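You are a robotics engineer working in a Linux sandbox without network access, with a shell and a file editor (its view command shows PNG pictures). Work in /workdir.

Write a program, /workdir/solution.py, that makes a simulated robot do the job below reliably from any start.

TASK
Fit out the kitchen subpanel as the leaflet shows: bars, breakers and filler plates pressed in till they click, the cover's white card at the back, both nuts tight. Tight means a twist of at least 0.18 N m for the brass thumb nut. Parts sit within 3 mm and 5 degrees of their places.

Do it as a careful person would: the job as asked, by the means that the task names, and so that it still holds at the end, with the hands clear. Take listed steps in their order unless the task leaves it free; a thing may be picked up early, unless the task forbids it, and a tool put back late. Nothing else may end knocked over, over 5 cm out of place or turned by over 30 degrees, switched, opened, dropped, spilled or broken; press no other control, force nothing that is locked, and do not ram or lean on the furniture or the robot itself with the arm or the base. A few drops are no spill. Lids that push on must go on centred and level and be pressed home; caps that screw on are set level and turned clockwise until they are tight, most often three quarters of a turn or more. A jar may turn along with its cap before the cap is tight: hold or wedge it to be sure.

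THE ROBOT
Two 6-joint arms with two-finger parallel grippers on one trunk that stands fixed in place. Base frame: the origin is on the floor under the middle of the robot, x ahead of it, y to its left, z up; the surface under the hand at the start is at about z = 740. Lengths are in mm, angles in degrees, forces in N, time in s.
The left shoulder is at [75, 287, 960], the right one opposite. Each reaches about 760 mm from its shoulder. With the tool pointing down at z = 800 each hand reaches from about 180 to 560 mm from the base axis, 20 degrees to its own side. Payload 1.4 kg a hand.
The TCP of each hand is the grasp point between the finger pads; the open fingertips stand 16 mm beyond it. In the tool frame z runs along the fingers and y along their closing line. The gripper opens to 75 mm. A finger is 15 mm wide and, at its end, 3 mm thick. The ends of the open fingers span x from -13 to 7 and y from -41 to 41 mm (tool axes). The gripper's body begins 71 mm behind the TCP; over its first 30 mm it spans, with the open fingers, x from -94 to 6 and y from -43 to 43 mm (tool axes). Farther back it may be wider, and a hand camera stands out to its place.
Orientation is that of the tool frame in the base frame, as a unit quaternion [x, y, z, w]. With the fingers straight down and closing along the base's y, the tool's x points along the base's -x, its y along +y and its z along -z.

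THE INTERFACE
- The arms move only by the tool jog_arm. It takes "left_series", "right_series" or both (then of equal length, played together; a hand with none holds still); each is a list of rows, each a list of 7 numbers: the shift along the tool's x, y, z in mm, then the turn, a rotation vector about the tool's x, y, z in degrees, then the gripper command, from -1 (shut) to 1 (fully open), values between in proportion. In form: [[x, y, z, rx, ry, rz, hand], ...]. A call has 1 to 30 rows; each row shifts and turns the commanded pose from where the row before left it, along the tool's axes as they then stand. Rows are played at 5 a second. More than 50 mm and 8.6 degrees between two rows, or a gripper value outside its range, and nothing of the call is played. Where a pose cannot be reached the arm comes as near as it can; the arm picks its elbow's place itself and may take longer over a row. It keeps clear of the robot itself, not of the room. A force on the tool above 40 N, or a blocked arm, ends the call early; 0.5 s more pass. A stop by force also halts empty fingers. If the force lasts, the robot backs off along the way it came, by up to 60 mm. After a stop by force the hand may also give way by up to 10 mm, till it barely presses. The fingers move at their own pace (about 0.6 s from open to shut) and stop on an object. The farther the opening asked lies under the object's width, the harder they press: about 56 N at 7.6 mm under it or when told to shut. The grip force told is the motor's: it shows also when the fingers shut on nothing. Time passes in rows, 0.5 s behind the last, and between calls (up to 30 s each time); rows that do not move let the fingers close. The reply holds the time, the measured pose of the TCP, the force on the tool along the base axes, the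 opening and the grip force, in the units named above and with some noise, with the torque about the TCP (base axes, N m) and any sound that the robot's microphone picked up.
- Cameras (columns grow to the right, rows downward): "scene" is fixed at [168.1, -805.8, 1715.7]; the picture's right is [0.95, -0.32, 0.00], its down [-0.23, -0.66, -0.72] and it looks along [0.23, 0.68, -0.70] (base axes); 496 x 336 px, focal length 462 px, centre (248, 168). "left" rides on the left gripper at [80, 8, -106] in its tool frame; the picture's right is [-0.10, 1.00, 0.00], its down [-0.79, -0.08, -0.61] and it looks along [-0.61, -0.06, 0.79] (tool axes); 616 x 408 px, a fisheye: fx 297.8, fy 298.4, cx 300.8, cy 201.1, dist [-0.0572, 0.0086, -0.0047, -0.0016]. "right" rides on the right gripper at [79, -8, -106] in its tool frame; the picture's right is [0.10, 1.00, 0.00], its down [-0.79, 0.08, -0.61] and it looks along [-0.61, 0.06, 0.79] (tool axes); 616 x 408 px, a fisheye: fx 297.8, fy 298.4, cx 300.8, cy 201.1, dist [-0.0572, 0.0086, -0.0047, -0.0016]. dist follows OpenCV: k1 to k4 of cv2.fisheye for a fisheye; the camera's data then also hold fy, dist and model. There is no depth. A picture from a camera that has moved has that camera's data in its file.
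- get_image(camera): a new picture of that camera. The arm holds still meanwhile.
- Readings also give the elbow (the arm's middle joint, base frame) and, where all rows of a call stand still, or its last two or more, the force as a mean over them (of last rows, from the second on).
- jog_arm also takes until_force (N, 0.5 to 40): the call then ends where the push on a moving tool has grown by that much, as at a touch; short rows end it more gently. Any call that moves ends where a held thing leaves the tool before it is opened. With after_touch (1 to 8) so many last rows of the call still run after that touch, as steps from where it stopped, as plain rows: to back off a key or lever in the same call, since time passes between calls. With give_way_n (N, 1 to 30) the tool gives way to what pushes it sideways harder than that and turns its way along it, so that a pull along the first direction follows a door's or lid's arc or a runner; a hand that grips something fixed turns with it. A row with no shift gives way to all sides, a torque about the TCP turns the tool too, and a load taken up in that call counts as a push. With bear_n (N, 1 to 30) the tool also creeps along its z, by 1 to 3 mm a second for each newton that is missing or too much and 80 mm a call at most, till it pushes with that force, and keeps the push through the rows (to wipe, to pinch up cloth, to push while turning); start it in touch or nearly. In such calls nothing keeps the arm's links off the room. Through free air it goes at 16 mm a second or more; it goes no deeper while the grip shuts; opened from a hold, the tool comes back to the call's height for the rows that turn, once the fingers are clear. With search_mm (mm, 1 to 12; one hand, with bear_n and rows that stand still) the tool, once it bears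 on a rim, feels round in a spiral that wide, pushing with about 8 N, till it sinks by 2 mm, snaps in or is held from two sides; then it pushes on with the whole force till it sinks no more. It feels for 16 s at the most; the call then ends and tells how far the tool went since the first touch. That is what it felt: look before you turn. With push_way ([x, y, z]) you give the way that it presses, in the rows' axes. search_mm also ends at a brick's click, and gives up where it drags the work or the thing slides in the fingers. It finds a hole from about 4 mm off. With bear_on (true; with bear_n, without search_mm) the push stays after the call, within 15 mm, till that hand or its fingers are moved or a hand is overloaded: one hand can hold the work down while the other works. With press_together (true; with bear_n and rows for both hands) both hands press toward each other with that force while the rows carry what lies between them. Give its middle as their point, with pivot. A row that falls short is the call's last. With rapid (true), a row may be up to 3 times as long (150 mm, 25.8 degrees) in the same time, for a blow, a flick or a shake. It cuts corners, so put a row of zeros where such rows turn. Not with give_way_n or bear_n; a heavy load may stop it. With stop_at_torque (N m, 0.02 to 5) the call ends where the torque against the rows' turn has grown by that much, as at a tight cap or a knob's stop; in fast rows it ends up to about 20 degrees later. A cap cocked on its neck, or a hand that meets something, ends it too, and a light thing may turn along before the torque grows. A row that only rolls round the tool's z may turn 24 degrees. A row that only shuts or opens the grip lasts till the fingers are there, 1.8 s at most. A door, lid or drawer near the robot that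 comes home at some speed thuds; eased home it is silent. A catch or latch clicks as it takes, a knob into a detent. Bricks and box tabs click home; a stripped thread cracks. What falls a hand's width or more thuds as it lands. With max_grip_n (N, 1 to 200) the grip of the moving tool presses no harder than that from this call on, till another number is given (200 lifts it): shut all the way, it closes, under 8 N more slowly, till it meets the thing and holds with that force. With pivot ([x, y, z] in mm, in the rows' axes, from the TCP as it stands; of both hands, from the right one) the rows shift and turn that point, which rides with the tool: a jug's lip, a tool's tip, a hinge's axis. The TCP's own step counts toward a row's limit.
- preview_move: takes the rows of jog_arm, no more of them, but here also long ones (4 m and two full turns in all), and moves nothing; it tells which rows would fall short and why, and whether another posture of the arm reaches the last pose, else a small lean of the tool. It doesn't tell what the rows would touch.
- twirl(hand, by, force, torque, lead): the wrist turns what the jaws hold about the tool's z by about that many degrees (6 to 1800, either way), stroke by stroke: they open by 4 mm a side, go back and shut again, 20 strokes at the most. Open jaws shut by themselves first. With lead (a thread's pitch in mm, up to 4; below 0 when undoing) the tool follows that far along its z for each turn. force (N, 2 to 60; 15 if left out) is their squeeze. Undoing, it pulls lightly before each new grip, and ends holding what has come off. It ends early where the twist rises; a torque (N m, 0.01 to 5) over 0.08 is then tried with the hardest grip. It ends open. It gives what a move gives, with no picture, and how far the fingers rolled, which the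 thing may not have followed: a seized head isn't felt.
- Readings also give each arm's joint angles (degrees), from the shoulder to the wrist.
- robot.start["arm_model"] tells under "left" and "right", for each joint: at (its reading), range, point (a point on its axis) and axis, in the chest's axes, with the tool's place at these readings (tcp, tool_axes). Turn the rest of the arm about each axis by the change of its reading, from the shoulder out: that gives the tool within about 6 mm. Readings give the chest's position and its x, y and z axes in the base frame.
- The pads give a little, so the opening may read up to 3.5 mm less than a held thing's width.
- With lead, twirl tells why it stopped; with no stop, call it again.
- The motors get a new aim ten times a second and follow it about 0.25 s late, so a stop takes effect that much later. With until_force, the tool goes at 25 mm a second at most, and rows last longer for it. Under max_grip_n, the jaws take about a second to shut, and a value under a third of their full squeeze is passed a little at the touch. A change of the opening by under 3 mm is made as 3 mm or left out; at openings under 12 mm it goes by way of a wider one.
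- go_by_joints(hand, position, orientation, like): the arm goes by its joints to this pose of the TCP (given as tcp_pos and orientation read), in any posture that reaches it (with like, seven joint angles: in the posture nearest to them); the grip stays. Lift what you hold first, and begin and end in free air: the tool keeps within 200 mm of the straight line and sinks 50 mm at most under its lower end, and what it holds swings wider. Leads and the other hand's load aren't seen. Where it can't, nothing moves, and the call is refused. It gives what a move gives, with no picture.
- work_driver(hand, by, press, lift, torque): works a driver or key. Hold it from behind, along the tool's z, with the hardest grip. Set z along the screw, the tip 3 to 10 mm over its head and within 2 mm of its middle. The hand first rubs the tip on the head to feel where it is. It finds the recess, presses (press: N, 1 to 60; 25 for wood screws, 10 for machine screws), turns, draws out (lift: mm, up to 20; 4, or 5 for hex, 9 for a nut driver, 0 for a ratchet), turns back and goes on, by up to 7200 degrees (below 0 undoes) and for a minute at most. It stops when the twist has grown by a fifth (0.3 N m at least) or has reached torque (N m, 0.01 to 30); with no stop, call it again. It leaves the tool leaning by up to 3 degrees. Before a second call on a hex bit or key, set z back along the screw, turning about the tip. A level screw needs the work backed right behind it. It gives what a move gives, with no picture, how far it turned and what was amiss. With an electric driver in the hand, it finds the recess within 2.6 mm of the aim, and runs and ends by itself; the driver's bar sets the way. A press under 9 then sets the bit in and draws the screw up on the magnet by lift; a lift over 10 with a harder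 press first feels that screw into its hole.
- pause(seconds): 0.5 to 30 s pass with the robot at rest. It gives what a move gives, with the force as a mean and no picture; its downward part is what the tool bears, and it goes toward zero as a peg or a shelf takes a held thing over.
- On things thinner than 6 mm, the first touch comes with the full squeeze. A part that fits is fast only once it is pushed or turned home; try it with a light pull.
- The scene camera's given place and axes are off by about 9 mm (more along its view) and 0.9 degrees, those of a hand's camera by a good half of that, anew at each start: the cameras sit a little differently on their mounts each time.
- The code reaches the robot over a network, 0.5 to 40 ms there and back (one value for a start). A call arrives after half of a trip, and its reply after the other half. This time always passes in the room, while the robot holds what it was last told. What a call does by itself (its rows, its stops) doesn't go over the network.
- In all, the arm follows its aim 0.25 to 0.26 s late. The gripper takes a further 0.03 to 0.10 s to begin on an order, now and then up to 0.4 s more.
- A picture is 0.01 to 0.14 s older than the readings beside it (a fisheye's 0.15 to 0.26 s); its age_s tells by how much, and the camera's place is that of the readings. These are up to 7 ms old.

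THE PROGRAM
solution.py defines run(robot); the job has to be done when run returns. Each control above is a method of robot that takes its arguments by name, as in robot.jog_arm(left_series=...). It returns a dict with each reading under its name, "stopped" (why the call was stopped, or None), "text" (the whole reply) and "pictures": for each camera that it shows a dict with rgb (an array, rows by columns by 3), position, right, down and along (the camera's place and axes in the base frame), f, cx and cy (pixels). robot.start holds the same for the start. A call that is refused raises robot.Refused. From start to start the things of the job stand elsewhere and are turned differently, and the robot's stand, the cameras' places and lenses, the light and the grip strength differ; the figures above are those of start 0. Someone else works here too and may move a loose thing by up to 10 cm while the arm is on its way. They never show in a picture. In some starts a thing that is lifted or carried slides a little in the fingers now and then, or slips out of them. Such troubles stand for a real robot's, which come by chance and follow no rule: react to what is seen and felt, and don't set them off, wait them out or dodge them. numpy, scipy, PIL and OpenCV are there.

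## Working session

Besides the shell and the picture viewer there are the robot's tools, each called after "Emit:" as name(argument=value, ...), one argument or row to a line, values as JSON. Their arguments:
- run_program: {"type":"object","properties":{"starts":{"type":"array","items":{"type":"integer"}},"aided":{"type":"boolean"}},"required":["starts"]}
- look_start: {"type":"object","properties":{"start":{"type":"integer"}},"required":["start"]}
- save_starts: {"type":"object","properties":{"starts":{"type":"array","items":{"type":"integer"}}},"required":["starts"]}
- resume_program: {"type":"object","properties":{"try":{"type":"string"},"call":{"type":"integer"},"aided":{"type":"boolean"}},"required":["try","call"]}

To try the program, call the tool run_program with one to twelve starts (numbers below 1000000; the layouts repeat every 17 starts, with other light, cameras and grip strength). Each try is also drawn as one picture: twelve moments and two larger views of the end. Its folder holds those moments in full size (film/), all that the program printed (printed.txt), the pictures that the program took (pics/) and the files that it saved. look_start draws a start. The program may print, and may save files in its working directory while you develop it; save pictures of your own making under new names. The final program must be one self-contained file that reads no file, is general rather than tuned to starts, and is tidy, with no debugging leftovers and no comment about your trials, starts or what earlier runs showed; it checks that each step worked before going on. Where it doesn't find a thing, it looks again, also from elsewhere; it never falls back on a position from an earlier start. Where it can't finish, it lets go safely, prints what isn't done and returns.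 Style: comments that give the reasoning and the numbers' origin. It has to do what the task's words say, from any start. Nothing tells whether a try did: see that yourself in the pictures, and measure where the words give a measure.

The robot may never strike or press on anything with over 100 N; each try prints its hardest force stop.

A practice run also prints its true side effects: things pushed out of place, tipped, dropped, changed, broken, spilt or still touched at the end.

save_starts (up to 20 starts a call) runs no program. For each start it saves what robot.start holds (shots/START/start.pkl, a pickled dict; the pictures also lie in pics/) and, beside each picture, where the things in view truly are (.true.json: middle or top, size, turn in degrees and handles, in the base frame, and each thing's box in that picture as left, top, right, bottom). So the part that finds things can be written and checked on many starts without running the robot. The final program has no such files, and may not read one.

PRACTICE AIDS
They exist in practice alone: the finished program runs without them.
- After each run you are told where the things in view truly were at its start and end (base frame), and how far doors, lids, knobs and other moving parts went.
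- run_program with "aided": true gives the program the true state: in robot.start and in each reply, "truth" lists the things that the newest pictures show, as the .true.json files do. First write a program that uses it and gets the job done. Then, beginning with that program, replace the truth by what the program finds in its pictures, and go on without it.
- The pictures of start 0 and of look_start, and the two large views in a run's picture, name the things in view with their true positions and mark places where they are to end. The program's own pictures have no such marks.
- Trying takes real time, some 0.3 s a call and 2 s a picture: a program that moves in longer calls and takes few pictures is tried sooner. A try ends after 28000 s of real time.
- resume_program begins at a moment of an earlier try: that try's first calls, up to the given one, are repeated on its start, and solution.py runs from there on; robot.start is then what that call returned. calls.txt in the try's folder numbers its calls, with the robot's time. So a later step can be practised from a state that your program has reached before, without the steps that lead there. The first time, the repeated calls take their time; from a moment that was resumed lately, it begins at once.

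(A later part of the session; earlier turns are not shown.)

```bash
cd /workdir; cat src/80_plan.py; cat tools/t57.py tools/t66.py
```

```text
# ---------------------------------------------------------------------------------------------
# Free space
# ---------------------------------------------------------------------------------------------


@functools.cache
def skin(shape, count=300):
    """Points on a shape's edges and faces."""
    return np.float32(np.vstack([shape.points, Dots(shape, count).points]))


def finger_points(tools, openings):
    """For each pose of the tool, points on both fingers at each of its openings."""
    aside = np.float32(tools[:, None, None, :3, Y] * openings[:, :, None, None] / 2)
    points = [carry(np.float32(tools), skin(FINGERS[sign], 80))[:, None] + sign * aside for sign in (-1, 1)]
    return np.concatenate(points, 1).reshape(len(tools), -1, 3)


class Terrain:
    """The height of the highest thing on each square mm. What is clear of it can be lifted straight up."""

    CORNER, SIZE = np.array([-120, -950]), (1100, 1900)
    TIGHT, ROOMY, WIDE = 1, 4, 10  # margins, mm: the least for fingers, what they should have, and that for all else

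    def __init__(self, bodies):
        self.heights = np.full(self.SIZE, TABLE, np.float32)
        for body in [*bodies, Body(SHOULDER_PLATE, np.eye(4))]:
            self.stamp(body.shape, body.pose)
        self.widened = {}
        for margin in (self.TIGHT, self.ROOMY, self.WIDE):
            disc = np.hypot(*np.indices([2 * margin + 1] * 2) - margin) < margin + 0.5
            self.widened[margin] = cv2.dilate(self.heights, np.uint8(disc))

    def stamp(self, shape, pose):
        for planes, corners in zip(np.split(shape.planes @ inverse(pose), shape.first_plane[1:]), shape.solids):
            rows, columns = (slice(cells.min(), cells.max() + 1) for cells in self.cells(carry(pose, corners)))
            x, y = (cells + corner for cells, corner in zip(np.ogrid[rows, columns], self.CORNER))
            tops, bottoms = [], []
            for a, b, c, d in planes:
                (bottoms if c < 0 else tops).append(-(a * x + b * y + d) / np.copysign(abs(c) + 1e-9, c + 0.0))
            top, patch = np.min(tops, 0), self.heights[rows, columns]
            np.maximum(patch, top, out=patch, where=top > np.max(bottoms, 0))

    def cells(self, points):
        cells = ((points[..., k] + np.float32(0.5 - self.CORNER[k])).astype(np.int32) for k in (X, Y))
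        return tuple(np.clip(indices, 0, size - 1) for indices, size in zip(cells, self.SIZE))

    def clearance(self, points, margin):
        """The least height of each set of points over whatever is within the margin of them."""
        return (points[..., Z] - self.widened[margin][self.cells(points)]).min(-1)

    def crowding(self, tools, widths, openings, least=1.0):
        """A cost for each grasp: none where the hand has room to close, infinite where it would strike something.

        least is the height that the fingers must keep, for all grasps or for each; the hand's body keeps thrice that.
        """
        least = np.broadcast_to(least, len(tools))
        room = self.clearance(carry(np.float32(tools), skin(PALM, 500)), self.WIDE)
        cost = np.where(room > np.maximum(3 * least, 0.5), 0, np.inf)
        for some in np.array_split(np.flatnonzero(cost == 0), len(tools) // 100 + 1):
            if len(some):
                points = finger_points(tools[some], np.linspace(widths[some], openings[some], 3).T)
                clear = [self.clearance(points, margin) > least[some] for margin in (self.ROOMY, self.TIGHT)]
                cost[some] = np.select(clear, [0, 0.25], np.inf)
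        return cost


# ---------------------------------------------------------------------------------------------
# Grasps
# ---------------------------------------------------------------------------------------------

ACROSS = {X: turn(Z, 90), Y: np.eye(4), Z: turn(X, 90)}  # turns that lay the tool's closing line along an axis
GAPE = 14.0  # the fingers come down this much wider than the part: twice their error of aim, and as much again
PAD = np.array([(x, 0, z) for z in np.arange(14.5, -8, -1.5) for x in np.arange(5.2, 0.89 * z - 18.2, -1.5)])


def handles(name):
    """Where a part has two parallel faces: closing line, width, points between them, finger depths, and a cost."""
    if name.endswith("breaker"):
        sides, width = [(0, 0, 50), (0, 0, 28), (0, -24, 28), (0, 24, 28)], 36.6 if name == "black breaker" else 17.6
        shoulders = [(x, y, 22) for x in {0, round(width / 2 - 8.8), round(8.8 - width / 2)} for y in (-31, 31)]
        return [(ACROSS[Y], 41.8, [(-4, 0, 51), (0, 0, 51), (4, 0, 51), (0, 0, 53)], (2.5, 5), 0),
                (ACROSS[X], width, sides, (8,), 0),
                (ACROSS[Z], 57.6, [(0, -9, 28.8)], (3, 6), 0.4),
                (ACROSS[Z], 44.2, shoulders, (3, 6), 0.2)]
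    if name.endswith("bar"):
        hole = KINDS[name].shape.high[X] - 7
        along = np.array([0, -1, 1]) * (hole - 20)
        ends = [(ACROSS[X], 2 * hole - 20.4, [(0, 0, 19)], (0, 3), 0.1),
                (ACROSS[X], 2 * hole - 16.2, [(0, 0, 11)], (2, 5), 0.2)]
        return [(ACROSS[Y], 15.8, [(x, 0, 7) for x in along], (1, 4.5), 0),
                (ACROSS[Y], 12.2, [(x, 0, 18.5) for x in along], (0, 2.5), 0.3),
                (ACROSS[Z], 23.5, [(x, 0, 11.75) for x in along], (1, 4.5), 0.1),
                (ACROSS[Z], 7.6, [(x, 0, 3.8) for x in (-hole - 2, hole + 2)], (1, 4.5), 0.4),
                *[handle for handle in ends if handle[1] < 66]]
    if name == "filler":
        return [(ACROSS[Y], 48.8, [(0, 0, 11)], (0, 2, 6), 0), (ACROSS[X], 17.6, [(0, 0, 11)], (2, 6), 0),
                (ACROSS[Z], 15, [(0, 0, 7.5)], (2, 6), 0.1)]
    if name == "nut":
        return [*[(turn(Z, angle), NUT_WIDTH, [(0, 0, 11)], (2.5, 6), 0) for angle in range(0, 180, 15)],
                (ACROSS[Z], 16, [(0, 0, 8)], (6,), 0.1)]
    # The cover hangs from one knob. Only pads that close along its length bear its weight's torque without creeping.
    knobs = [(-120, 0, 14), (120, 0, 14)]
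    return [(turn(Z, 90 + angle), 21.2, knobs, (7, 9.5), abs(angle) / 100) for angle in range(-20, 21, 10)]


Grasps = collections.namedtuple("Grasps", "pose width cost family")  # arrays; the tool's pose is in the part's frame


def distances(shape, points):
    """Like shape.distance for any array of points, but quick, since it gives 2 mm for all that are farther off."""
    near = ((points > shape.low - 2) & (points < shape.high + 2)).all(-1)
    result = np.full(near.shape, 2.0)
    result[near] = np.hstack([shape.distance(some) for some in np.array_split(points[near], near.sum() // 20000 + 1)])
    return result


def pad_area(shape, tools, widths):
    """The lesser of the areas (square mm) in which the two pads meet the shape when they are that far apart."""
    pads = [carry(tools @ shift(y=sign * widths / 2), PAD) for sign in (-1, 1)]
    return np.sum(distances(shape, np.array(pads)) < 0.6, -1).min(0) * 1.5**2


@functools.cache
def grasps(name):
    """Every 10 degrees round each closing line, both ways round, where the pads meet the part and nothing else does."""
    shape, found = KINDS[name].core, []
    ways = turn(Y, np.arange(0, 360, 10).repeat(2)) @ turn(Z, 36 * [0, 180])
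    for family, (across, width, aims, depths, cost) in enumerate(handles(name)):
        for aim, depth in itertools.product(aims, depths):
            tools = shift(*aim) @ across @ ways @ shift(z=depth - FINGER_TIP)
            fingers = finger_points(tools, np.full((len(tools), 1), width + 3.2))
            hand = np.hstack([fingers, carry(np.float32(tools), skin(PALM, 500))])
            area, lever = pad_area(shape, tools, width), np.linalg.norm(aim - shape.middle)
            found += [(tools[k], width, cost + 20 / area[k] + lever / 80, family)
                      for k in np.flatnonzero((distances(shape, hand).min(1) > 1.4) & (area > 30))]
    return Grasps(*map(np.array, zip(*found)))


# ---------------------------------------------------------------------------------------------
# Routes: a part may have to be set down and taken anew, to change hands or to be turned
# ---------------------------------------------------------------------------------------------

# grasp is how the part will sit in the hand, approach how the hand comes to it; they differ if it is taken askew.
Hop = collections.namedtuple("Hop", "arm grasp approach width opening family target final")
STEEPEST = -0.33  # no tool leans farther than 70 degrees: its body would be on the bench


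def strain(arm, tools, rise=0, least=2.0):
    """A cost for each pose of the tool: it grows with the tool's lean and toward the joints' limits."""
    cost = np.full(len(tools), np.inf)
    distance = np.linalg.norm(tools[:, :2, 3] - arm.base[:2, 3], axis=1)
    near = np.flatnonzero((tools[:, Z, Z] < STEEPEST) & (distance < 750))
    angles = np.array([arm.motor_angles(shift(z=height) @ tools[near]) for height in {0, rise}])
    room = joint_room(angles).min(0)
    straight = np.maximum(-49 - angles[..., 2].min(0), 0)  # degrees by which the elbow is too straight to be steady
    cost[near] = 1 + tools[near, Z, Z] + 0.6 * np.exp(-np.abs(room) / 4) + straight / 6
    cost[near[room < np.broadcast_to(least, len(tools))[near]]] = np.inf
    return cost


class Router:
    """Finds the cheapest chain of hops from where a part is to one of its goals.

    costs[place, arm, grasp] is the price of that arm holding the part so at that place. Place 0 is
    where it is now, then come the goals, then spots to set it down. A hop keeps its arm and grasp.
    """

    def __init__(self, world, thing, failures):
        self.world, self.thing, self.arms = world, thing, list(world.arms.values())
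        self.terrain, self.grasps = Terrain(world.known(thing)), grasps(thing.name)
        self.held = thing.parent in self.arms
        if self.held:  # its present grasp comes last
            present = inverse(thing.local), thing.parent.opening + 0.6, 0, -1
            self.grasps = Grasps(*(np.append(column, [value], 0) for column, value in zip(self.grasps, present)))
        failed = np.array([[failures[arm, family] for family in self.grasps.family] for arm in self.arms])
        self.prices = 1 + self.grasps.cost + 0.7 * failed
        self.openings = np.minimum(self.grasps.width + GAPE, 75)
        self.regrasp = self.held and failures[thing.parent, -1] > 0
        # The present grasp is measured, so it needs less of a margin. Setting down, its fingers may even meet the
        # ground first, which lets the part drop a few mm.
        self.margins = np.where(self.grasps.family < 0, 0.2, 1.0)
        self.ground_margins = np.where(self.grasps.family < 0, -3.0, 1.0)

    def costs_at(self, place, least, rise=0):
        tools = place @ self.grasps.pose
        costs = np.array([strain(arm, tools, rise, 1 + self.margins) for arm in self.arms])
        some = np.flatnonzero(costs.min(0) < np.inf)
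        costs[:, some] += self.terrain.crowding(tools[some], self.grasps.width[some], self.openings[some], least[some])
        return costs

    def costs_to_fit(self, goal, rise):
        """At its seat the camera should see the part over the walls, and it should be pressed over its middle.

        The hand's lean counts double; from 30 degrees on parts start to slide off their seats, and at 40
        a regrasp is the lesser evil.
        """
        tools = goal @ self.grasps.pose
        sight = carry(tools, np.linspace(self.arms[0].mount[:3, 3] * (1, 0, 1), (12, 0, -8), 40))
        # A filler held a little too deep can be let go just short of home and pressed in with the fingertips.
        margins = self.margins - 1.5 * (self.grasps.family < 0) * (self.thing.name == "filler")
        costs = 2 * self.costs_at(goal, margins, rise) + 0.3 * (self.terrain.clearance(sight, Terrain.TIGHT) < 0)
        costs += 9 * np.maximum(tools[:, Z, Z] + 0.87, 0)
        costs += np.linalg.norm(carry(self.grasps.pose, (0, 0, 10))[:, :2], axis=1) / 40 * (not self.thing.kind.large)
        costs[:, -1] += np.inf if self.regrasp else 0
        return costs

    def askew(self, costs, approaches, openings):
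        """Closing fingers pull a light part round to themselves. So where a grasp can't be had, try poses near it."""
        thing, random, count = self.thing, np.random.default_rng(0), 60000
        grasp = random.choice(np.flatnonzero((thing.pose @ self.grasps.pose)[:, Z, Z] < 0.3), count)
        skew = 50 * random.uniform(0, 1, count)
        shifts, axes = random.uniform(-3, 3, (count, 3)), unit(random.normal(0, (1, 0.3, 1), (count, 3)))
        steps = np.c_[shifts, axes * np.radians(skew)[:, None]]
        tries, widths = self.grasps.pose[grasp] @ nudge(steps, (0, 0, 10)), self.grasps.width[grasp]
        gapes = np.minimum(widths + GAPE + 0.4 * skew, 75)
        own = Terrain([thing])
        for number, arm in enumerate(self.arms):
            price = strain(arm, thing.pose @ tries, 15) + 0.4 + skew / 12
            some = np.flatnonzero((price < np.inf) & (costs[number, grasp] == np.inf))[:4000]
            area = pad_area(thing.kind.core, tries[some], widths[some] / 2)
            price[some] += 40 / (area + 1)
            some = some[area > 35]
            for terrain, closed in ((self.terrain, widths), (own, gapes)):
                price[some] += terrain.crowding(thing.pose @ tries[some], closed[some], gapes[some])
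                some = some[price[some] < np.inf]
            for k in some[np.argsort(-price[some])]:
                way = number, grasp[k]
                costs[way], approaches[way], openings[way] = price[k], tries[k], gapes[k]

    def spots(self, rest):
        """Poses on flat, free ground amid the job's things (there is bench there for sure), and a cost for each."""
        world, shape, terrain, random = self.world, self.thing.shape, self.terrain, np.random.default_rng(0)
        hull = ConvexHull(np.vstack([carry(other.pose, other.shape.corners)[:, :2] for other in world.known()
                                     if other in (world.enclosure, world.cover, world.carrier)]))
        middles = random.uniform(hull.min_bound, hull.max_bound, (4000, 2))
        middles = middles[(middles @ hull.equations[:, :2].T + hull.equations[:, 2]).max(1) < -10 - shape.radius / 4]
        floors = terrain.heights[terrain.cells(middles)]
        centred = shift(*-carry(rest, shape.middle)[:2]) @ rest
        spots = shift(*middles.T, floors) @ turn(Z, random.uniform(0, 360, len(middles))) @ centred
        points = skin(shape)[:: len(skin(shape)) // 300]
        foot = carry(np.float32(spots), points[carry(rest, points)[:, Z] < 0.5])
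        highest = TABLE + 4 + (RIM if rest[Z, Z] > 0.9 else BOARD)  # what lies on its side might roll off the panel
        uneven = np.abs(terrain.heights[terrain.cells(foot)] - floors[:, None]).max(1)
        spots = spots[(uneven < 0.7) & (floors < highest)]
        points = carry(np.float32(spots), points)
        clear = [terrain.clearance(points, margin) > -0.7 for margin in (terrain.WIDE, terrain.ROOMY)]
        cost = np.select(clear, [0, 0.3], np.inf)
        middles = carry(spots, shape.middle)
        cost += np.linalg.norm(middles - self.thing.middle, axis=1) / 2000 + 0.2 * (rest[Z, Z] < 0.9)
        cost += np.maximum(370 - middles[:, X], 0) / 200  # the bench ends near the robot, and what is dropped may roll
        on_cover = (np.abs(carry(inverse(world.cover.pose), middles)) < world.cover.shape.high + (0, 0, 20)).all(1)
        cost += 0.8 * on_cover * (WHITE in self.thing.kind.keys)  # should it tumble there, it would be hard to find
        return spots[cost < np.inf][:900], cost[cost < np.inf][:900]

    def rough_costs(self, spots, wanted):
        """Costs at spots that all have the part the same way up, as if there were nothing but flat ground."""
        costs = np.full((len(spots), *wanted.shape), np.inf, np.float32)
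        for number, arm in enumerate(self.arms if len(spots) else ()):
            tools, ground = spots[0] @ self.grasps.pose, carry(spots[0], self.thing.shape.corners)[:, Z].min()
            corners = [carry(tools @ shift(y=sign * self.openings / 2), FINGERS[sign].corners) for sign in (-1, 1)]
            lowest = np.hstack([*corners, carry(tools, PALM.corners) - 2])[..., Z].min(1)
            possible = (tools[:, Z, Z] < STEEPEST) & (lowest > ground + self.ground_margins)
            some = np.flatnonzero(wanted[number] & possible)
            for few in np.array_split(some, len(some) // 40 + 1):
                tools = spots[:, None] @ self.grasps.pose[few]
                costs[:, number, few] = strain(arm, tools.reshape(-1, 4, 4)).reshape(tools.shape[:2])
        return costs

    def cheapest(self, start, goals, ends, stops, wanted):
        """Price, first way (arm and grasp) and first target of the best chain, and whether that is a goal."""
        places = np.vstack([[self.thing.pose], goals, *[spots for spots, _ in stops]])
        costs = np.vstack([np.float32([start, *ends]), *[self.rough_costs(spots, wanted) for spots, _ in stops]])
        costs = costs.reshape(len(places), -1)
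        fees = np.float32(np.hstack([np.zeros(1 + len(goals)), *[fee for _, fee in stops]]))
        ways = np.flatnonzero(costs.min(0) < np.inf)
        costs, prices = costs[:, ways], np.float32(self.prices.ravel()[ways])
        unchecked = set(range(1 + len(goals), len(places)))
        while len(ways):
            to_go = np.full(len(places), np.inf, np.float32)
            to_go[1:1 + len(goals)] = 0
            for _ in range(4):
                live = np.flatnonzero(to_go[1:] < np.inf) + 1
                onward = (costs[live] + to_go[live, None]).min(0) + prices
                to_go = np.minimum(to_go, (costs + onward).min(1) + fees)
            if to_go[0] == np.inf:
                break
            chain, place = [], 0
            while to_go[place] > 0:
                way = (costs[place] + onward).argmin()
                place = (costs[1:, way] + to_go[1:]).argmin() + 1
                chain.append((np.unravel_index(ways[way], start.shape), place))
            doubtful = unchecked & {place for _, place in chain}
            if not doubtful:
                return to_go[0], chain[0][0], places[chain[0][1]], len(chain) == 1
            for place in doubtful:  # the hand's room is looked at only along promising chains
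                costs[place] = np.maximum(costs[place], self.costs_at(places[place], self.ground_margins).ravel()[ways])
            unchecked -= doubtful
        return np.inf, None, None, False

    def first_hop(self, goals, ends):
        """Tries the direct way first, then one stop, then more, and only then a grasp askew or a longer drop."""
        thing, stops = self.thing, []
        if not np.isfinite(ends).any():
            return None
        start = np.full(self.prices.shape, np.inf) if self.held else self.costs_at(thing.pose, self.margins, 15)
        if self.held:
            start[self.arms.index(thing.parent), -1] = 0
        approaches, openings = np.array([self.grasps.pose] * 2), np.array([self.openings] * 2)
        for scope, enough in enumerate((3, 5.5, 8, np.inf)):
            if scope == 1:  # it is set down upright, or lying as it does now
                stops = [self.spots(rest) for rest in np.unique([np.eye(4), thing.nearest_rest()], axis=0)]
            if scope == 3 and self.held:
                self.ground_margins[-1] = -9
            elif scope == 3 and not thing.kind.large:
                self.askew(start, approaches, openings)
            wanted = (np.minimum(start, np.min(ends, 0)) < np.inf) | (scope > 1)
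            price, way, target, final = self.cheapest(start, goals, ends, stops, wanted)
            if price < enough:
                grasp, width, _, family = (column[way[1]] for column in self.grasps)
                return Hop(self.arms[way[0]], grasp, approaches[way], width, openings[way], family, target, final)
        return None

    def hop_to_seat(self, goals, rise):
        return self.first_hop(goals, [self.costs_to_fit(goal, rise) for goal in goals])

    def hop_upright(self):
        """The long bar, if on its side, offers no faces by which to stand it up: a finger would be under it.
        So it is held by the tab at one end and set on the edge of the other, as flat as the hand's lean allows."""
        end, goals, ends = self.thing.shape.high[X], [], []
        spots, fees = self.spots(np.eye(4))
        by_tab = np.abs(carry(self.grasps.pose, (0, 0, FINGER_TIP))[:, X]) > end - 12
        for (spot, fee), k, slope, fall in itertools.product(zip(spots[:150], fees), (-1, 1), (27, 33), (0, 22)):
            goals.append(spot @ shift(k * end, 0, 1) @ turn(Y, k * slope) @ shift(-k * end))
            # The hand then opens to 50 mm and sinks till its lower finger is down, or nearly: the end may fall a bit.
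            sinks = 2 * end * np.sin(np.radians(slope)) - 25 - fall
            costs = self.costs_at(shift(z=-sinks) @ goals[-1], self.margins, sinks)
            ends.append(np.where(by_tab, costs + fee + (slope - 27 + fall) / 40, np.inf))
        hop = self.first_hop(np.array(goals), ends)
        return hop and hop._replace(final=False)

    def hop_into_the_open(self):
        """To a roomy spot where it can stay: neither on the enclosure or the cover, nor close to them."""
        goals, fees = self.spots(np.eye(4))
        away = [np.linalg.norm(goals[:, :2, 3] - other.middle[:2], axis=1) > other.shape.radius + 40
                for other in (self.world.enclosure, self.world.cover)]
        goals = goals[[k for k in np.argsort(fees) if away[0][k] and away[1][k]][:60]]
        hop = self.first_hop(goals, [self.costs_at(goal, self.ground_margins) for goal in goals])
        return hop and hop._replace(final=False)


# t57.py spec... : replay first survey; spec = run folder or layout number; prints misses against the truth
exec(open('rp.py').read())
from base import truth
class St:
    def __init__(s,st): s.start=st
def get(spec):
    if '_' not in spec:
        k=int(spec);st,out=pickle.load(open(glob.glob('/workdir/runs/01[78]_start%d/survey.pkl'%(102+k))[0],'rb'));out=[(o[0],o[1]) for o in out]
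    else:
        k=int(spec.split('start')[1])%17;st=pickle.load(open('/workdir/shots/%d/start.pkl'%k,'rb'))
        out=[pic(spec,n) for n in [int(l.split()[0]) for l in open('/workdir/runs/%s/calls.txt'%spec) if 'get_image' in l][:14]]
    w=Handler(St(st));V=[]
    for side,p in out: w.arms[side].opening=75;V.append(View(p,w.arms[side]))
    for a in w.arms.values(): a.find_mount([v for v in V if v.arm is a][-4:])
    return k,w,V
def report(k,w):
    tr=truth(k);g=w.named('green breaker')[0];off=g.middle-[t for t in tr if tname(t['name'])==g.name][0]['centre'];s=''
    for th in w.things:
        c=[t for t in tr if tname(t['name'])==th.name]
        if th in w.lost: s+=' | %s LOST'%th.name;continue
        if not c: continue
        t=min(c,key=lambda t:np.linalg.norm(t['centre']-th.middle+off));d=th.middle-off*(1,1,0)-t['centre'];tilt=180-tl(th.pose)
        if np.linalg.norm(d[:2])>8 or abs(d[2])>5 or abs(tilt-t['tilt'])>15: s+=' | %s %s tilt %.0f/%.0f'%(th.name,d.round(),tilt,t['tilt'])
    return s
if __name__=='__main__':
  for spec in sys.argv[1:]:
    t0=time.process_time();k,w,V=get(spec);w.locate_first(V)
    for th in w.things:
        if th in w.lost: w.find_in(th,V)
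    print(spec,'%.0fs'%(time.process_time()-t0),report(k,w),flush=True)
exec(open('t64.py').read().split("if __name__")[0])
C=[]
for run,looks,first in cases():
    w,arm=rp(run,looks[-1]);w.look(arm);th=arm.held;E=w.enclosure.pose;v=w.view
    stud=min([carry(E,(*(k*STUD),COVER_TOP)) for k in (-1,1)],key=lambda p:np.linalg.norm(p-th.middle))
    cam=inverse(v.pose);v.fingers_=v.fingers()
    C.append((v,cam@th.pose,carry(cam,stud),cam[:3,2],th.sliding(5),[Body(o.shape,cam@o.pose) for o in (w.cover,)]+v.fingers()))
def ev(p,H=5.5,verbose=False):
    S=Shape([rod(BRASS,0,0,p[0],(0,p[1]+1),16),rod(BRASS,0,0,p[2],(p[1],p[3]),24),rod(BLACK,0,0,p[4],(-.05,p[3]+.05))]);R=[]
    for v,P,stud,up,cov,oth in C:
        f=Fit(v,Body(S,P),oth,cov);Q=P@nudge(f.step,S.middle);foot=carry(Q,(0,0,3));los=unit(foot);d=foot-stud-up*(H+3)
        inc=np.degrees(np.arccos(-los@up));perp=unit(up-los*(los@up));R.append((inc,f.match,d@los,d@perp))
    R=np.array(R);s=R[:,0]>50
    print(np.round(p,2).tolist(),'side m%.3f los %.1f±%.1f perp %.1f | top m%.3f los %.1f±%.1f perp %.1f'%tuple(x for g in (s,~s) for x in (R[g,1].mean(),np.median(R[g,2]),R[g,2].std(),np.median(R[g,3]))),flush=True)
    return R

for p in ([8.9,6,12.6,16.6,3.1],[8.9,5.6,12.6,16.6,3.1],[8.9,6,12.6,17,3.1],[8.6,6,12.6,17,3.1],[8.9,6.4,12.6,17,3.1],[9.2,6,12.6,16.5,3.1],[8.8,6,12.5,16.7,3.2],[8.8,6,12.5,16.7,3.4],[8.8,6,12.7,16.7,3.2],[9,6,12.5,16.5,3.2]): ev(np.array(p))
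```

```bash
cd /workdir/runs/032_start61; grep -v "^    look" log.txt | grep -n -i "green\|Setback" | head -60; grep -n "left the" -r calls.txt printed.txt | head
```

```text
8:   choose True green breaker [451.  22. 782.] yaw-91 tilt0
107:INSTALL green breaker [303 t482 c130] 366MB
108:  plan 0.0s green breaker [452.  22. 783.] yaw-91 tilt0 left fam0 tilt10>10 skew0 FINAL
112: SETBACK [311 t498 c132] stopped in row 5 (left hand): the held thing left the tool; the commanded pose is now the measured one
113:  plan 0.0s green breaker [443.  27. 868.] yaw-90 tilt1 left fam-1 tilt10>10 skew0 FINAL
115: SETBACK [312 t499 c132] the green breaker slipped out of the fingers
116: RECOVER [313 t500 c132] ['green breaker']
117:    follow green breaker
118:  plan 0.0s green breaker [443.  22. 782.] yaw-90 tilt0 left fam0 tilt10>10 skew0 FINAL
122: SETBACK [327 t522 c134] stopped in row 5 (left hand): the held thing left the tool; the commanded pose is now the measured one
123:  plan 0.0s green breaker [439.  25. 870.] yaw-90 tilt1 left fam-1 tilt10>10 skew0 FINAL
125: SETBACK [328 t523 c134] the green breaker slipped out of the fingers
126:FAILED INSTALL green breaker
128: RECOVER [329 t524 c134] ['green breaker']
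137:INSTALL green breaker [365 t572 c142] 366MB
138:  plan 0.0s green breaker [436.  22. 782.] yaw-91 tilt0 None
139:   choose True green breaker [436.  21. 782.] yaw-91 tilt0
140: SETBACK [371 t584 c144] no way to bring a green breaker to its place
141:  plan 0.0s green breaker [436.  21. 782.] yaw-91 tilt0 None
143:   choose True green breaker [435.  21. 782.] yaw-91 tilt0
144: SETBACK [377 t595 c146] no way to bring a green breaker to its place
145:  plan 0.0s green breaker [435.  21. 782.] yaw-91 tilt0 None
146:   choose True green breaker [436.  21. 782.] yaw-91 tilt0
147: SETBACK [383 t608 c149] no way to bring a green breaker to its place
148:  plan 0.0s green breaker [436.  21. 782.] yaw-91 tilt0 left fam0 tilt20>20 skew0 FINAL
152:  plan 0.0s green breaker [433.  22. 875.] yaw-91 tilt1 left fam-1 tilt20>20 skew0 [392.   1. 749.] up1.0
155:  lies green breaker [393.  -0. 782.] yaw24 tilt0 [ 0.2 -0.9  0.   0.1  0.   0.4]
156:  plan 0.0s green breaker [393.  -0. 782.] yaw24 tilt0 None
157:   choose True green breaker [392.  -0. 782.] yaw24 tilt0
158: SETBACK [410 t654 c156] no way to bring a green breaker to its place
159:  plan 0.0s green breaker [392.  -0. 782.] yaw24 tilt0 None
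160:   choose True green breaker [392.  -0. 782.] yaw24 tilt0
161: SETBACK [416 t667 c159] no way to bring a green breaker to its place
162:  plan 0.0s green breaker [392.  -0. 782.] yaw24 tilt0 None
163:   choose True green breaker [392.  -1. 782.] yaw24 tilt0
164: SETBACK [422 t680 c161] no way to bring a green breaker to its place
165:  plan 0.0s green breaker [392.  -1. 782.] yaw24 tilt0 left fam0 tilt20>20 skew0 FINAL
169:  plan 0.0s green breaker [392.   1. 877.] yaw24 tilt1 left fam-1 tilt20>21 skew0 FINAL
171: SETBACK [487 t775 c180] it doesn't go home
173:FAILED INSTALL green breaker
printed.txt:1:Setback: stopped in row 5 (left hand): the held thing left the tool; the commanded pose is now the measured one
printed.txt:3:Setback: stopped in row 5 (left hand): the held thing left the tool; the commanded pose is now the measured one
```

```bash
cd /workdir; cat tools/trace.py; cat tools/dev.py | head -80
```

```text
# ---- dev tracing, checkpoints
CAP=1800
class Counted:
    truth=None
    def __init__(s,robot): s.r,s.n,s.start,s.Refused,s.last,s.pics=robot,0,robot.start,robot.Refused,robot.start,0
    def __getattr__(s,k):
        if k.startswith('_') or k=='r': raise AttributeError(k)
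        def call(**kw):
            if s.n>CAP: log('CAP');raise SystemExit
            s.n+=1;rep=getattr(s.r,k)(**kw)
            if rep.get('truth'): s.truth=rep['truth']
            if k!='get_image':
                s.last=rep;x=[l for l in rep['text'].split('\n') if 'heard' in l or 'short' in l or 'reach' in l]
                if x or rep['stopped']: log('      ! %d'%s.n,rep['stopped'] or '',' '.join(x)[:200])
            return rep
        return call
def _ids():
    d={id(k):('KINDS[%r]'%n) for n,k in KINDS.items()};d.update({id(k.shape):('KINDS[%r].shape'%n) for n,k in KINDS.items()});return d
class _P(pickle.Pickler):
    def persistent_id(s,o):
        if isinstance(o,Counted): return 'robot'
        if isinstance(o,View): return 'None'
        if id(o) in s.ids: return s.ids[id(o)]
        if isinstance(o,type) and globals().get(o.__name__) is o and o.__module__==__name__: return o.__name__
def checkpoint(w,tag):
    with open('ck_%04d_%s.pkl'%(w.robot.n,tag.replace(' ','')),'wb') as f: p=_P(f);p.ids=_ids();p.dump(w)
def restore(path,robot):
    class U(pickle.Unpickler):
        def persistent_load(s,i): return robot if i=='robot' else eval(i)
    if robot: robot.n=int(path.split('ck_')[1].split('_')[0])
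    return U(open(path,'rb')).load()
W=[None]
def stamp(): r=W[0].robot;return '[%d t%.0f c%.0f]'%(r.n,r.last['t'],time.process_time())
def wrap(cls,name,pre=None,post=None):
    f=getattr(cls,name)
    def g(s,*a,**k):
        x=pre(s,*a,**k) if pre else None
        r=f(s,*a,**k)
        if post: post(s,x,r,*a,**k)
        return r
    setattr(cls,name,g)
def force(a): return np.array(a.robot.last[a.side+'_ft_force'])
PLACE=[None]
def post_look(w,x,f,arm,*a):
    s=' '.join('%s:%d/%d'%(th.name[:3],100*q.match,q.size) for th,q in f.items() if q.size>15 and (q.match<.5 or th is arm.held or th is w.enclosure))
    h=''
    if arm.held: h='hand'+str(s6(x[1]@arm.held.local@shift(*arm.held.shape.middle)))
    if arm.held and PLACE[0] is not None: h+=' rel'+str(s6(inverse(w.enclosure.pose@PLACE[0])@arm.held.pose,arm.held.shape.middle))+' F'+str(force(arm).round())
    tr=w.robot.truth
    if tr and arm.held and PLACE[0] is not None:
        tr=tr['things'] if isinstance(tr,dict) else tr
        e=[t for t in tr if tname(t['name'])=='enclosure'];c=[t for t in tr if tname(t['name'])==arm.held.name]
        if e and c:
            E=shift(*e[0]['centre'][:2],740)@turn(Z,e[0]['yaw']);c=min(c,key=lambda t:np.linalg.norm(t['centre']-arm.held.middle))
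            h+=' TRUE'+str(carry(inverse(E),np.array(c['centre']))-carry(PLACE[0],arm.held.shape.middle))+' %s/%s'%((c['yaw']-e[0]['yaw']+90)%180-90,c['tilt'])
    log('    look %d'%w.robot.n,arm.side[0],'d%.1f/%.1f'%gap(x[0],arm.pose),s[:100],h)
    if DRAW: cv2.imwrite('o%04d.jpg'%w.robot.n,draw(w,w.view))
    else: cv2.imwrite('o%04d.jpg'%w.robot.n,w.view.image[...,::-1])
DRAW=os.path.exists('/workdir/v/DRAW')
wrap(World,'look',lambda w,arm,*a:(arm.pose,arm.held and inverse(arm.held.local@shift(*arm.held.shape.middle)),checkpoint(w,'look')),post_look)
def where(t): return '%s %s yaw%.0f tilt%.0f'%(t.name,t.middle.round(),heading(t.pose[:3,0]),180-tl(t.pose)) if t.local is not None else t.name+' ?'
wrap(World,'choose',None,lambda w,x,r,th,*a:log('   choose',r,where(th)))
wrap(World,'follow',None,lambda w,x,r,th:r and log('    follow',th.name))
wrap(World,'reconsider',lambda w,th:th.pose,lambda w,x,r,th:(gap(x,th.pose)[0]>0.01 or th in w.lost) and log('    reconsider',th in w.lost,where(th),'by %.0f/%.0f'%gap(x,th.pose,th.shape.middle)))
wrap(Router,'first_hop',lambda r,*a:time.process_time(),lambda r,x,h,*a:log('  plan %.1fs'%(time.process_time()-x),where(r.thing),h and '%s fam%d tilt%.0f>%.0f skew%.0f %s'%(h.arm.side,h.family,tl(r.thing.pose@h.approach),tl(h.target@h.grasp),gap(h.grasp,h.approach)[1],'FINAL' if h.final else str(h.target[:3,3].round())+' up%.1f'%h.target[2,2])))
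wrap(Handler,'take',lambda w,th,h,*a:log('  take',stamp()),lambda w,x,r,th,h,*a:log('  took',r,'w%.1f/%.1f'%(h.arm.opening,h.width),r and s6(th.local@h.grasp,(0,0,10))))
wrap(Handler,'descend',None,lambda w,x,r,arm,tool,*a:log('    down',s6(inverse(tool(0))@arm.pose),force(arm).round()))
wrap(Handler,'set_down',lambda w,a,s:(log('  set_down',stamp()),a.held)[1],lambda w,x,r,a,s:log('  lies',where(x),s6(inverse(s)@x.pose,x.shape.middle)))
wrap(Handler,'recover',lambda w:w.lost-w.sought and (log(' RECOVER',stamp(),[t.name for t in w.lost]),checkpoint(w,'lost')))
wrap(Handler,'survey',lambda w:log(' SURVEY',stamp()),lambda w,x,r:log(' surveyed',stamp(),[t.name for t in w.lost],[(a.errors[:6],np.degrees(a.errors[BASE][3:5])) for a in w.arms.values()]))
wrap(Arm,'press',lambda a,f,*k:a.pose,lambda a,x,r,f,*k:log('    press',f,'moved',(a.pose-x)[:3,3],force(a).round(),a.clicked))
wrap(Arm,'doubt_more',lambda a:log('    RETAKE'))
wrap(Handler,'put_back',lambda w,a:a.held and log('  PUT BACK',stamp()))
_ins=Fitter.insert
def ins(w,arm,seat,place):
    log('  insert',stamp(),'tilt%.0f'%tl(w.enclosure.pose@place@inverse(arm.held.local)));checkpoint(w,'held');PLACE[0]=place
    try: return _ins(w,arm,seat,place)
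    finally: PLACE[0]=None
Fitter.insert=ins
def _nm(s): return s.func.__name__.upper()+' '+getattr(s.args[0],'name','')
wrap(Handler,'persist',lambda w,s,p:'INSTALL' in _nm(s) and (log(_nm(s),stamp(),'%dMB'%(resource.getrusage(0).ru_maxrss/1024)),checkpoint(w,s.args[0].name)),lambda w,x,r,s,p:r or log('FAILED',_nm(s)))
wrap(Fitter,'draw_near',lambda w,*a:w.enclosure.pose,lambda w,x,r,*a:r or log('PULLED',stamp(),s6(w.enclosure.pose@inverse(x),x[:3,3])))
wrap(Fitter,'fetch',None,lambda w,x,r,th,f:r or log('FETCH',stamp(),where(th)))
wrap(Fitter,'longest_stroke',lambda w,n:checkpoint(w,'turn'),lambda w,x,r,n:log('  stroke',r[0].side,len(r[1]),'tilt%.0f z%.1f'%(tl(r[1][0]),r[1][0][2,3]-COVER_TOP)))
_fol=Arm.follow
def fol(a,poses,*x,**k):
    r=_fol(a,poses,*x,**k)
    if 'stop_at_torque' in k:
        n=min(W[0].named('nut'),key=lambda t:np.linalg.norm(t.middle-a.pose[:3,3]))
        log('    turned',r,'h%.1f'%(n.local[2,3]-COVER_TOP),'left %.0f'%gap(a.pose,poses[-1])[1],'off',(a.pose-poses[-1])[:3,3],force(a).round(),'Tz%.2f'%a.robot.last[a.side+'_torque'][2],a.opening)
    return r
Arm.follow=fol
_si=Setback.__init__
def si(s,m): log(' SETBACK',stamp(),m);_si(s,m)
Setback.__init__=si
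_run=run;_init=Fitter.__init__
def init(w,robot):
    if RESUME:
        old=restore(RESUME,robot);w.__dict__.update(old.__dict__)
    else: _init(w,robot)
    W[0]=w
Fitter.__init__=init
RESUME=None
def run(robot):
    try: _run(Counted(robot));log('END',stamp(),[(a.errors[:6],np.degrees(a.errors[BASE][3:5])) for a in W[0].arms.values()])
    except Exception: log(traceback.format_exc());raise
import sys,os,pickle,time,traceback,resource
sys.path.insert(0,'/workdir/tools')
np.set_printoptions(precision=1,suppress=True,linewidth=190)
TN={'subpanel enclosure':'enclosure','subpanel cover':'cover','breaker carrier':'carrier','black double breaker':'black breaker','white neutral bar':'neutral bar','green ground bar':'ground bar','white filler plate':'filler','brass thumb nut':'nut'}
def tname(n): return TN.get(n,n.replace(' single',''))
_log=None
def log(*a):
    global _log
    if _log is None: _log=open('log.txt','a')
    print(*a,file=_log,flush=True)
def draw(w,view,z=2,things=None,fits=None):
    im=cv2.resize(view.image[...,::-1],None,fx=z,fy=z,interpolation=cv2.INTER_CUBIC)
    im=(255*(np.clip(im,0,255)/255.)**.8).astype(np.uint8);cam=inverse(view.pose)
    B={t:Body(t.shape,cam@t.pose) for t in w.found()}
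    for t in things or w.found():
        e=Edges(view,B[t],[b for o,b in B.items() if o is not t]+view.fingers(),3000)
        for x,y in np.rint((e.pixels+.5)*z-.5).astype(int): im[y:y+(z+1)//2,x:x+(z+1)//2]=(255,0,255)
    return im
def s6(T,about=(0,0,0)):
    d=step_of(T,np.array(about,float));d[3:]*=57.3;return d
def tl(T): return np.degrees(np.arccos(np.clip(-T[2,2],-1,1)))
```

```bash
cd /workdir/runs/032_start61; grep -n "" log.txt | sed -n '/INSTALL green/,$p' | grep -n "" | tail -62 | cut -c1-230 | sed 's/^[0-9]*:[0-9]*://' | tail -52
```

```text
  plan 0.0s green breaker [393.  -0. 782.] yaw24 tilt0 None
    look 406 r d0.6/0.2 enc:81/181 
    look 408 r d0.6/0.1 enc:78/191 
    look 410 r d0.2/0.1 enc:85/189 
   choose True green breaker [392.  -0. 782.] yaw24 tilt0
 SETBACK [410 t654 c156] no way to bring a green breaker to its place
  plan 0.0s green breaker [392.  -0. 782.] yaw24 tilt0 None
    look 412 r d0.6/0.1 enc:82/180 
    look 414 r d1.1/0.3 enc:80/180 red:49/17 
    look 416 r d0.4/0.1 enc:87/177 
   choose True green breaker [392.  -0. 782.] yaw24 tilt0
 SETBACK [416 t667 c159] no way to bring a green breaker to its place
  plan 0.0s green breaker [392.  -0. 782.] yaw24 tilt0 None
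    look 418 r d0.7/0.2 enc:82/189 
    look 420 r d0.1/0.1 enc:82/184 
    look 422 r d0.6/0.1 enc:80/177 
   choose True green breaker [392.  -1. 782.] yaw24 tilt0
 SETBACK [422 t680 c161] no way to bring a green breaker to its place
  plan 0.0s green breaker [392.  -1. 782.] yaw24 tilt0 left fam0 tilt20>20 skew0 FINAL
  take [422 t680 c161]
    look 425 l d1.1/0.2 enc:70/150 
    look 427 l d1.3/0.1 enc:70/160 gro:41/44 
    down [ 0.2  0.6  0.8 -0.3 -0.1  0.2] [-1.  1. -0.]
    look 433 l d0.7/0.2 enc:68/180 gre:68/199 hand[-0.5 -0.1  0.6 -0.3  0.7  0.3]
  took True w41.7/41.8 [-0.2 -0.  -1.5  0.1  0.8 -0.4]
  plan 0.0s green breaker [392.   1. 877.] yaw24 tilt1 left fam-1 tilt20>21 skew0 FINAL
  insert [433 t700 c165] tilt21
    look 435 l d0.9/0.0 enc:58/131 gre:58/198 hand[-0.4  0.   0.1  0.1 -0.7 -0.2] rel[ -6.    1.5 100.9  -0.4  -0.3   0.1] F[ 2. -0. -1.] TRUE[ -6.4   1.4 100. ] -1.0/0
    look 437 l d1.1/0.1 enc:56/142 gre:56/195 blu:41/54 hand[-0.2  0.  -0.   0.  -0.  -0.1] rel[ 0.7 -1.4 75.3 -0.2 -0.3 -0.1] F[-1. -0.  0.] TRUE[ 0.  -1.4 75. ] -1.0/0
    look 439 l d2.9/0.5 enc:58/140 gre:57/195 blu:47/53 hand[ 0.  -0.   0.  -0.1  0.4  0.3] rel[ 1.4 -1.5 72.8 -0.3  0.   0.1] F[-5.  0. -2.] TRUE[-0.9 -1.  70. ] -1.0/0
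    look 441 l d2.6/0.4 enc:59/125 gre:57/186 hand[ 0.1 -0.   0.  -0.   0.3  0.1] rel[-1.1 -0.3 68.  -0.2  0.6  0.1] F[ 2. -0. -0.] TRUE[-0.9 -1.  67. ] -1.0/0
    look 443 l d0.4/0.0 enc:54/138 gre:55/183 hand[-0.  -0.   0.1 -0.  -0.1 -0.1] rel[ 0.1  1.  64.   0.2  0.1 -0.3] F[-0. -0. -0.] TRUE[-0.1  0.8 63. ] -1.0/1
    look 445 l d1.7/0.2 enc:55/129 gre:50/98 blu:48/39 hand[-0.3  0.2  0.1  0.1 -1.  -0.4] rel[ 1.   0.3  8.2  0.2 -1.2 -0.6] F[-0.  0.  8.] TRUE[ 0.4 -0.5  7. ] -1.0/1
    look 449 l d1.2/0.1 enc:60/139 gre:57/197 blu:47/54 hand[ 0.1 -0.1 -0.2  0.1  0.7  0.4] rel[ 0.7  0.3 74.9  0.3  0.3  0.1] F[-1.  1. -1.] TRUE[ 0.4 -0.5 74. ] -1.0/1
    look 451 l d1.0/0.1 enc:58/128 gre:46/100 blu:44/36 hand[-0.   0.1  0.   0.1 -0.7 -0.2] rel[ 0.9 -0.5  8.5  0.3 -0.8  0.1] F[-2. -1.  9.] TRUE[ 0.  -1.4  8. ] 0.0/1
    look 455 l d1.5/0.1 enc:57/137 gre:60/198 hand[ 0.2 -0.  -0.1 -0.1  0.7  0.3] rel[ 3.1 -2.4 76.4 -0.4 -0.1  0.3] F[ 0. -1. -1.] TRUE[ 2.4 -3.5 76. ] 0.0/0
    look 457 l d1.1/0.1 enc:58/136 gre:56/185 hand[-0.1 -0.1  0.1  0.1 -0.  -0.1] rel[ 0.2  0.1 70.   0.1  0.4 -0.1] F[-4.  0. -2.] TRUE[-0.9 -1.  69. ] -1.0/1
    look 459 l d1.3/0.1 enc:54/126 gre:51/102 blu:48/37 hand[ 0.1  0.1  0.1 -0.1 -1.  -0.4] rel[ 1.4  0.3  8.3  0.  -0.7 -0.4] F[-1. -2.  8.] TRUE[ 0.4 -0.5  8. ] -1.0/1
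    look 463 l d0.6/0.0 enc:64/129 gre:57/186 red:35/18 yel:45/86 hand[ 0.3 -0.1 -0.1 -0.   1.4  0.6] rel[-3.1  2.1 71.9  0.2  1.7  0.6] F[ 1.  0. -1.] TRUE[-2.8  2.1 71. ] 0.0/1
    look 465 l d0.8/0.1 enc:65/132 gre:55/184 red:33/16 hand[-0.3  0.   0.1  0.1 -0.7 -0.2] rel[-1.8  1.2 66.5  0.   0.1  0.1] F[ 0. -1. -1.] TRUE[-1.9  1.6 65. ] -1.0/0
    look 467 l d1.9/0.3 enc:72/126 gre:48/105 blu:46/38 hand[ 0.1  0.  -0.1  0.  -0.8 -0.2] rel[ 0.3 -1.7  8.9  0.2 -1.5 -0.5] F[-1. -1.  6.] TRUE[ 0.  -1.4  8. ] -1.0/1
    look 471 l d1.5/0.2 enc:56/138 gre:56/196 blu:46/54 hand[ 0.  -0.  -0.1 -0.   0.7  0.1] rel[ 0.5  0.3 76.   0.  -0.1 -0.1] F[-2.  1. -2.] TRUE[ 0.4 -0.5 75. ] 0.0/0
    look 473 l d0.9/0.1 enc:69/128 gre:48/102 blu:41/34 hand[-0.1  0.1  0.2  0.1 -0.7 -0.2] rel[ 1.  -0.7  9.4  0.1 -0.9 -0. ] F[-2. -0.  9.] TRUE[ 0.4 -0.5  8. ] 0.0/1
    look 477 l d0.4/0.0 enc:60/135 gre:58/195 hand[ 0.1 -0.1 -0.1 -0.2  1.1  0.2] rel[ 2.2 -1.3 75.3  0.1  0.8  0.3] F[-2. -0. -1.] TRUE[ 2.3 -1.3 74. ] 0.0/1
    look 479 l d0.5/0.1 enc:59/125 gre:55/184 neu:49/80 hand[ 0.1 -0.1  0.   0.  -0.1 -0.1] rel[-1.3 -0.9 66.6 -0.1  0.7  0.1] F[-0.  1. -2.] TRUE[-1.8 -0.6 65. ] 0.0/1
    look 481 l d0.8/0.1 enc:61/133 gre:54/183 hand[-0.  -0.   0.1 -0.1 -0.   0.1] rel[ 1.4 -1.6 64.8 -0.5 -0.2  0.3] F[ 2.  0. -1.] TRUE[ 0.9 -1.8 63. ] 0.0/0
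    look 483 l d0.8/0.1 enc:60/133 gre:57/184 hand[-0.1  0.1  0.   0.  -0.2 -0.2] rel[ 1.  -1.6 63.1  0.1 -0.6 -0.2] F[ 0.  0. -1.] TRUE[ 0.9 -1.8 61. ] 0.0/1
    look 485 l d1.3/0.2 enc:70/126 gre:49/105 blu:43/34 hand[ 0.1  0.  -0.1  0.1 -0.7 -0.1] rel[ 0.2 -2.5  9.1  0.4 -1.1 -0.4] F[-1. -1.  8.] TRUE[ 0.  -1.4  8. ] -1.0/1
 SETBACK [487 t775 c180] it doesn't go home
  PUT BACK [487 t775 c180]
FAILED INSTALL green breaker
END [495 t790 c180] [(array([-0.6,  0.3,  0.3, -3.1, -0.6, -0.3]), array([ 0. , -0.8])), (array([-0.3,  0.2, -1.5,  3.2, -0.6,  0.5]), array([-0.3, -0.4]))]
```

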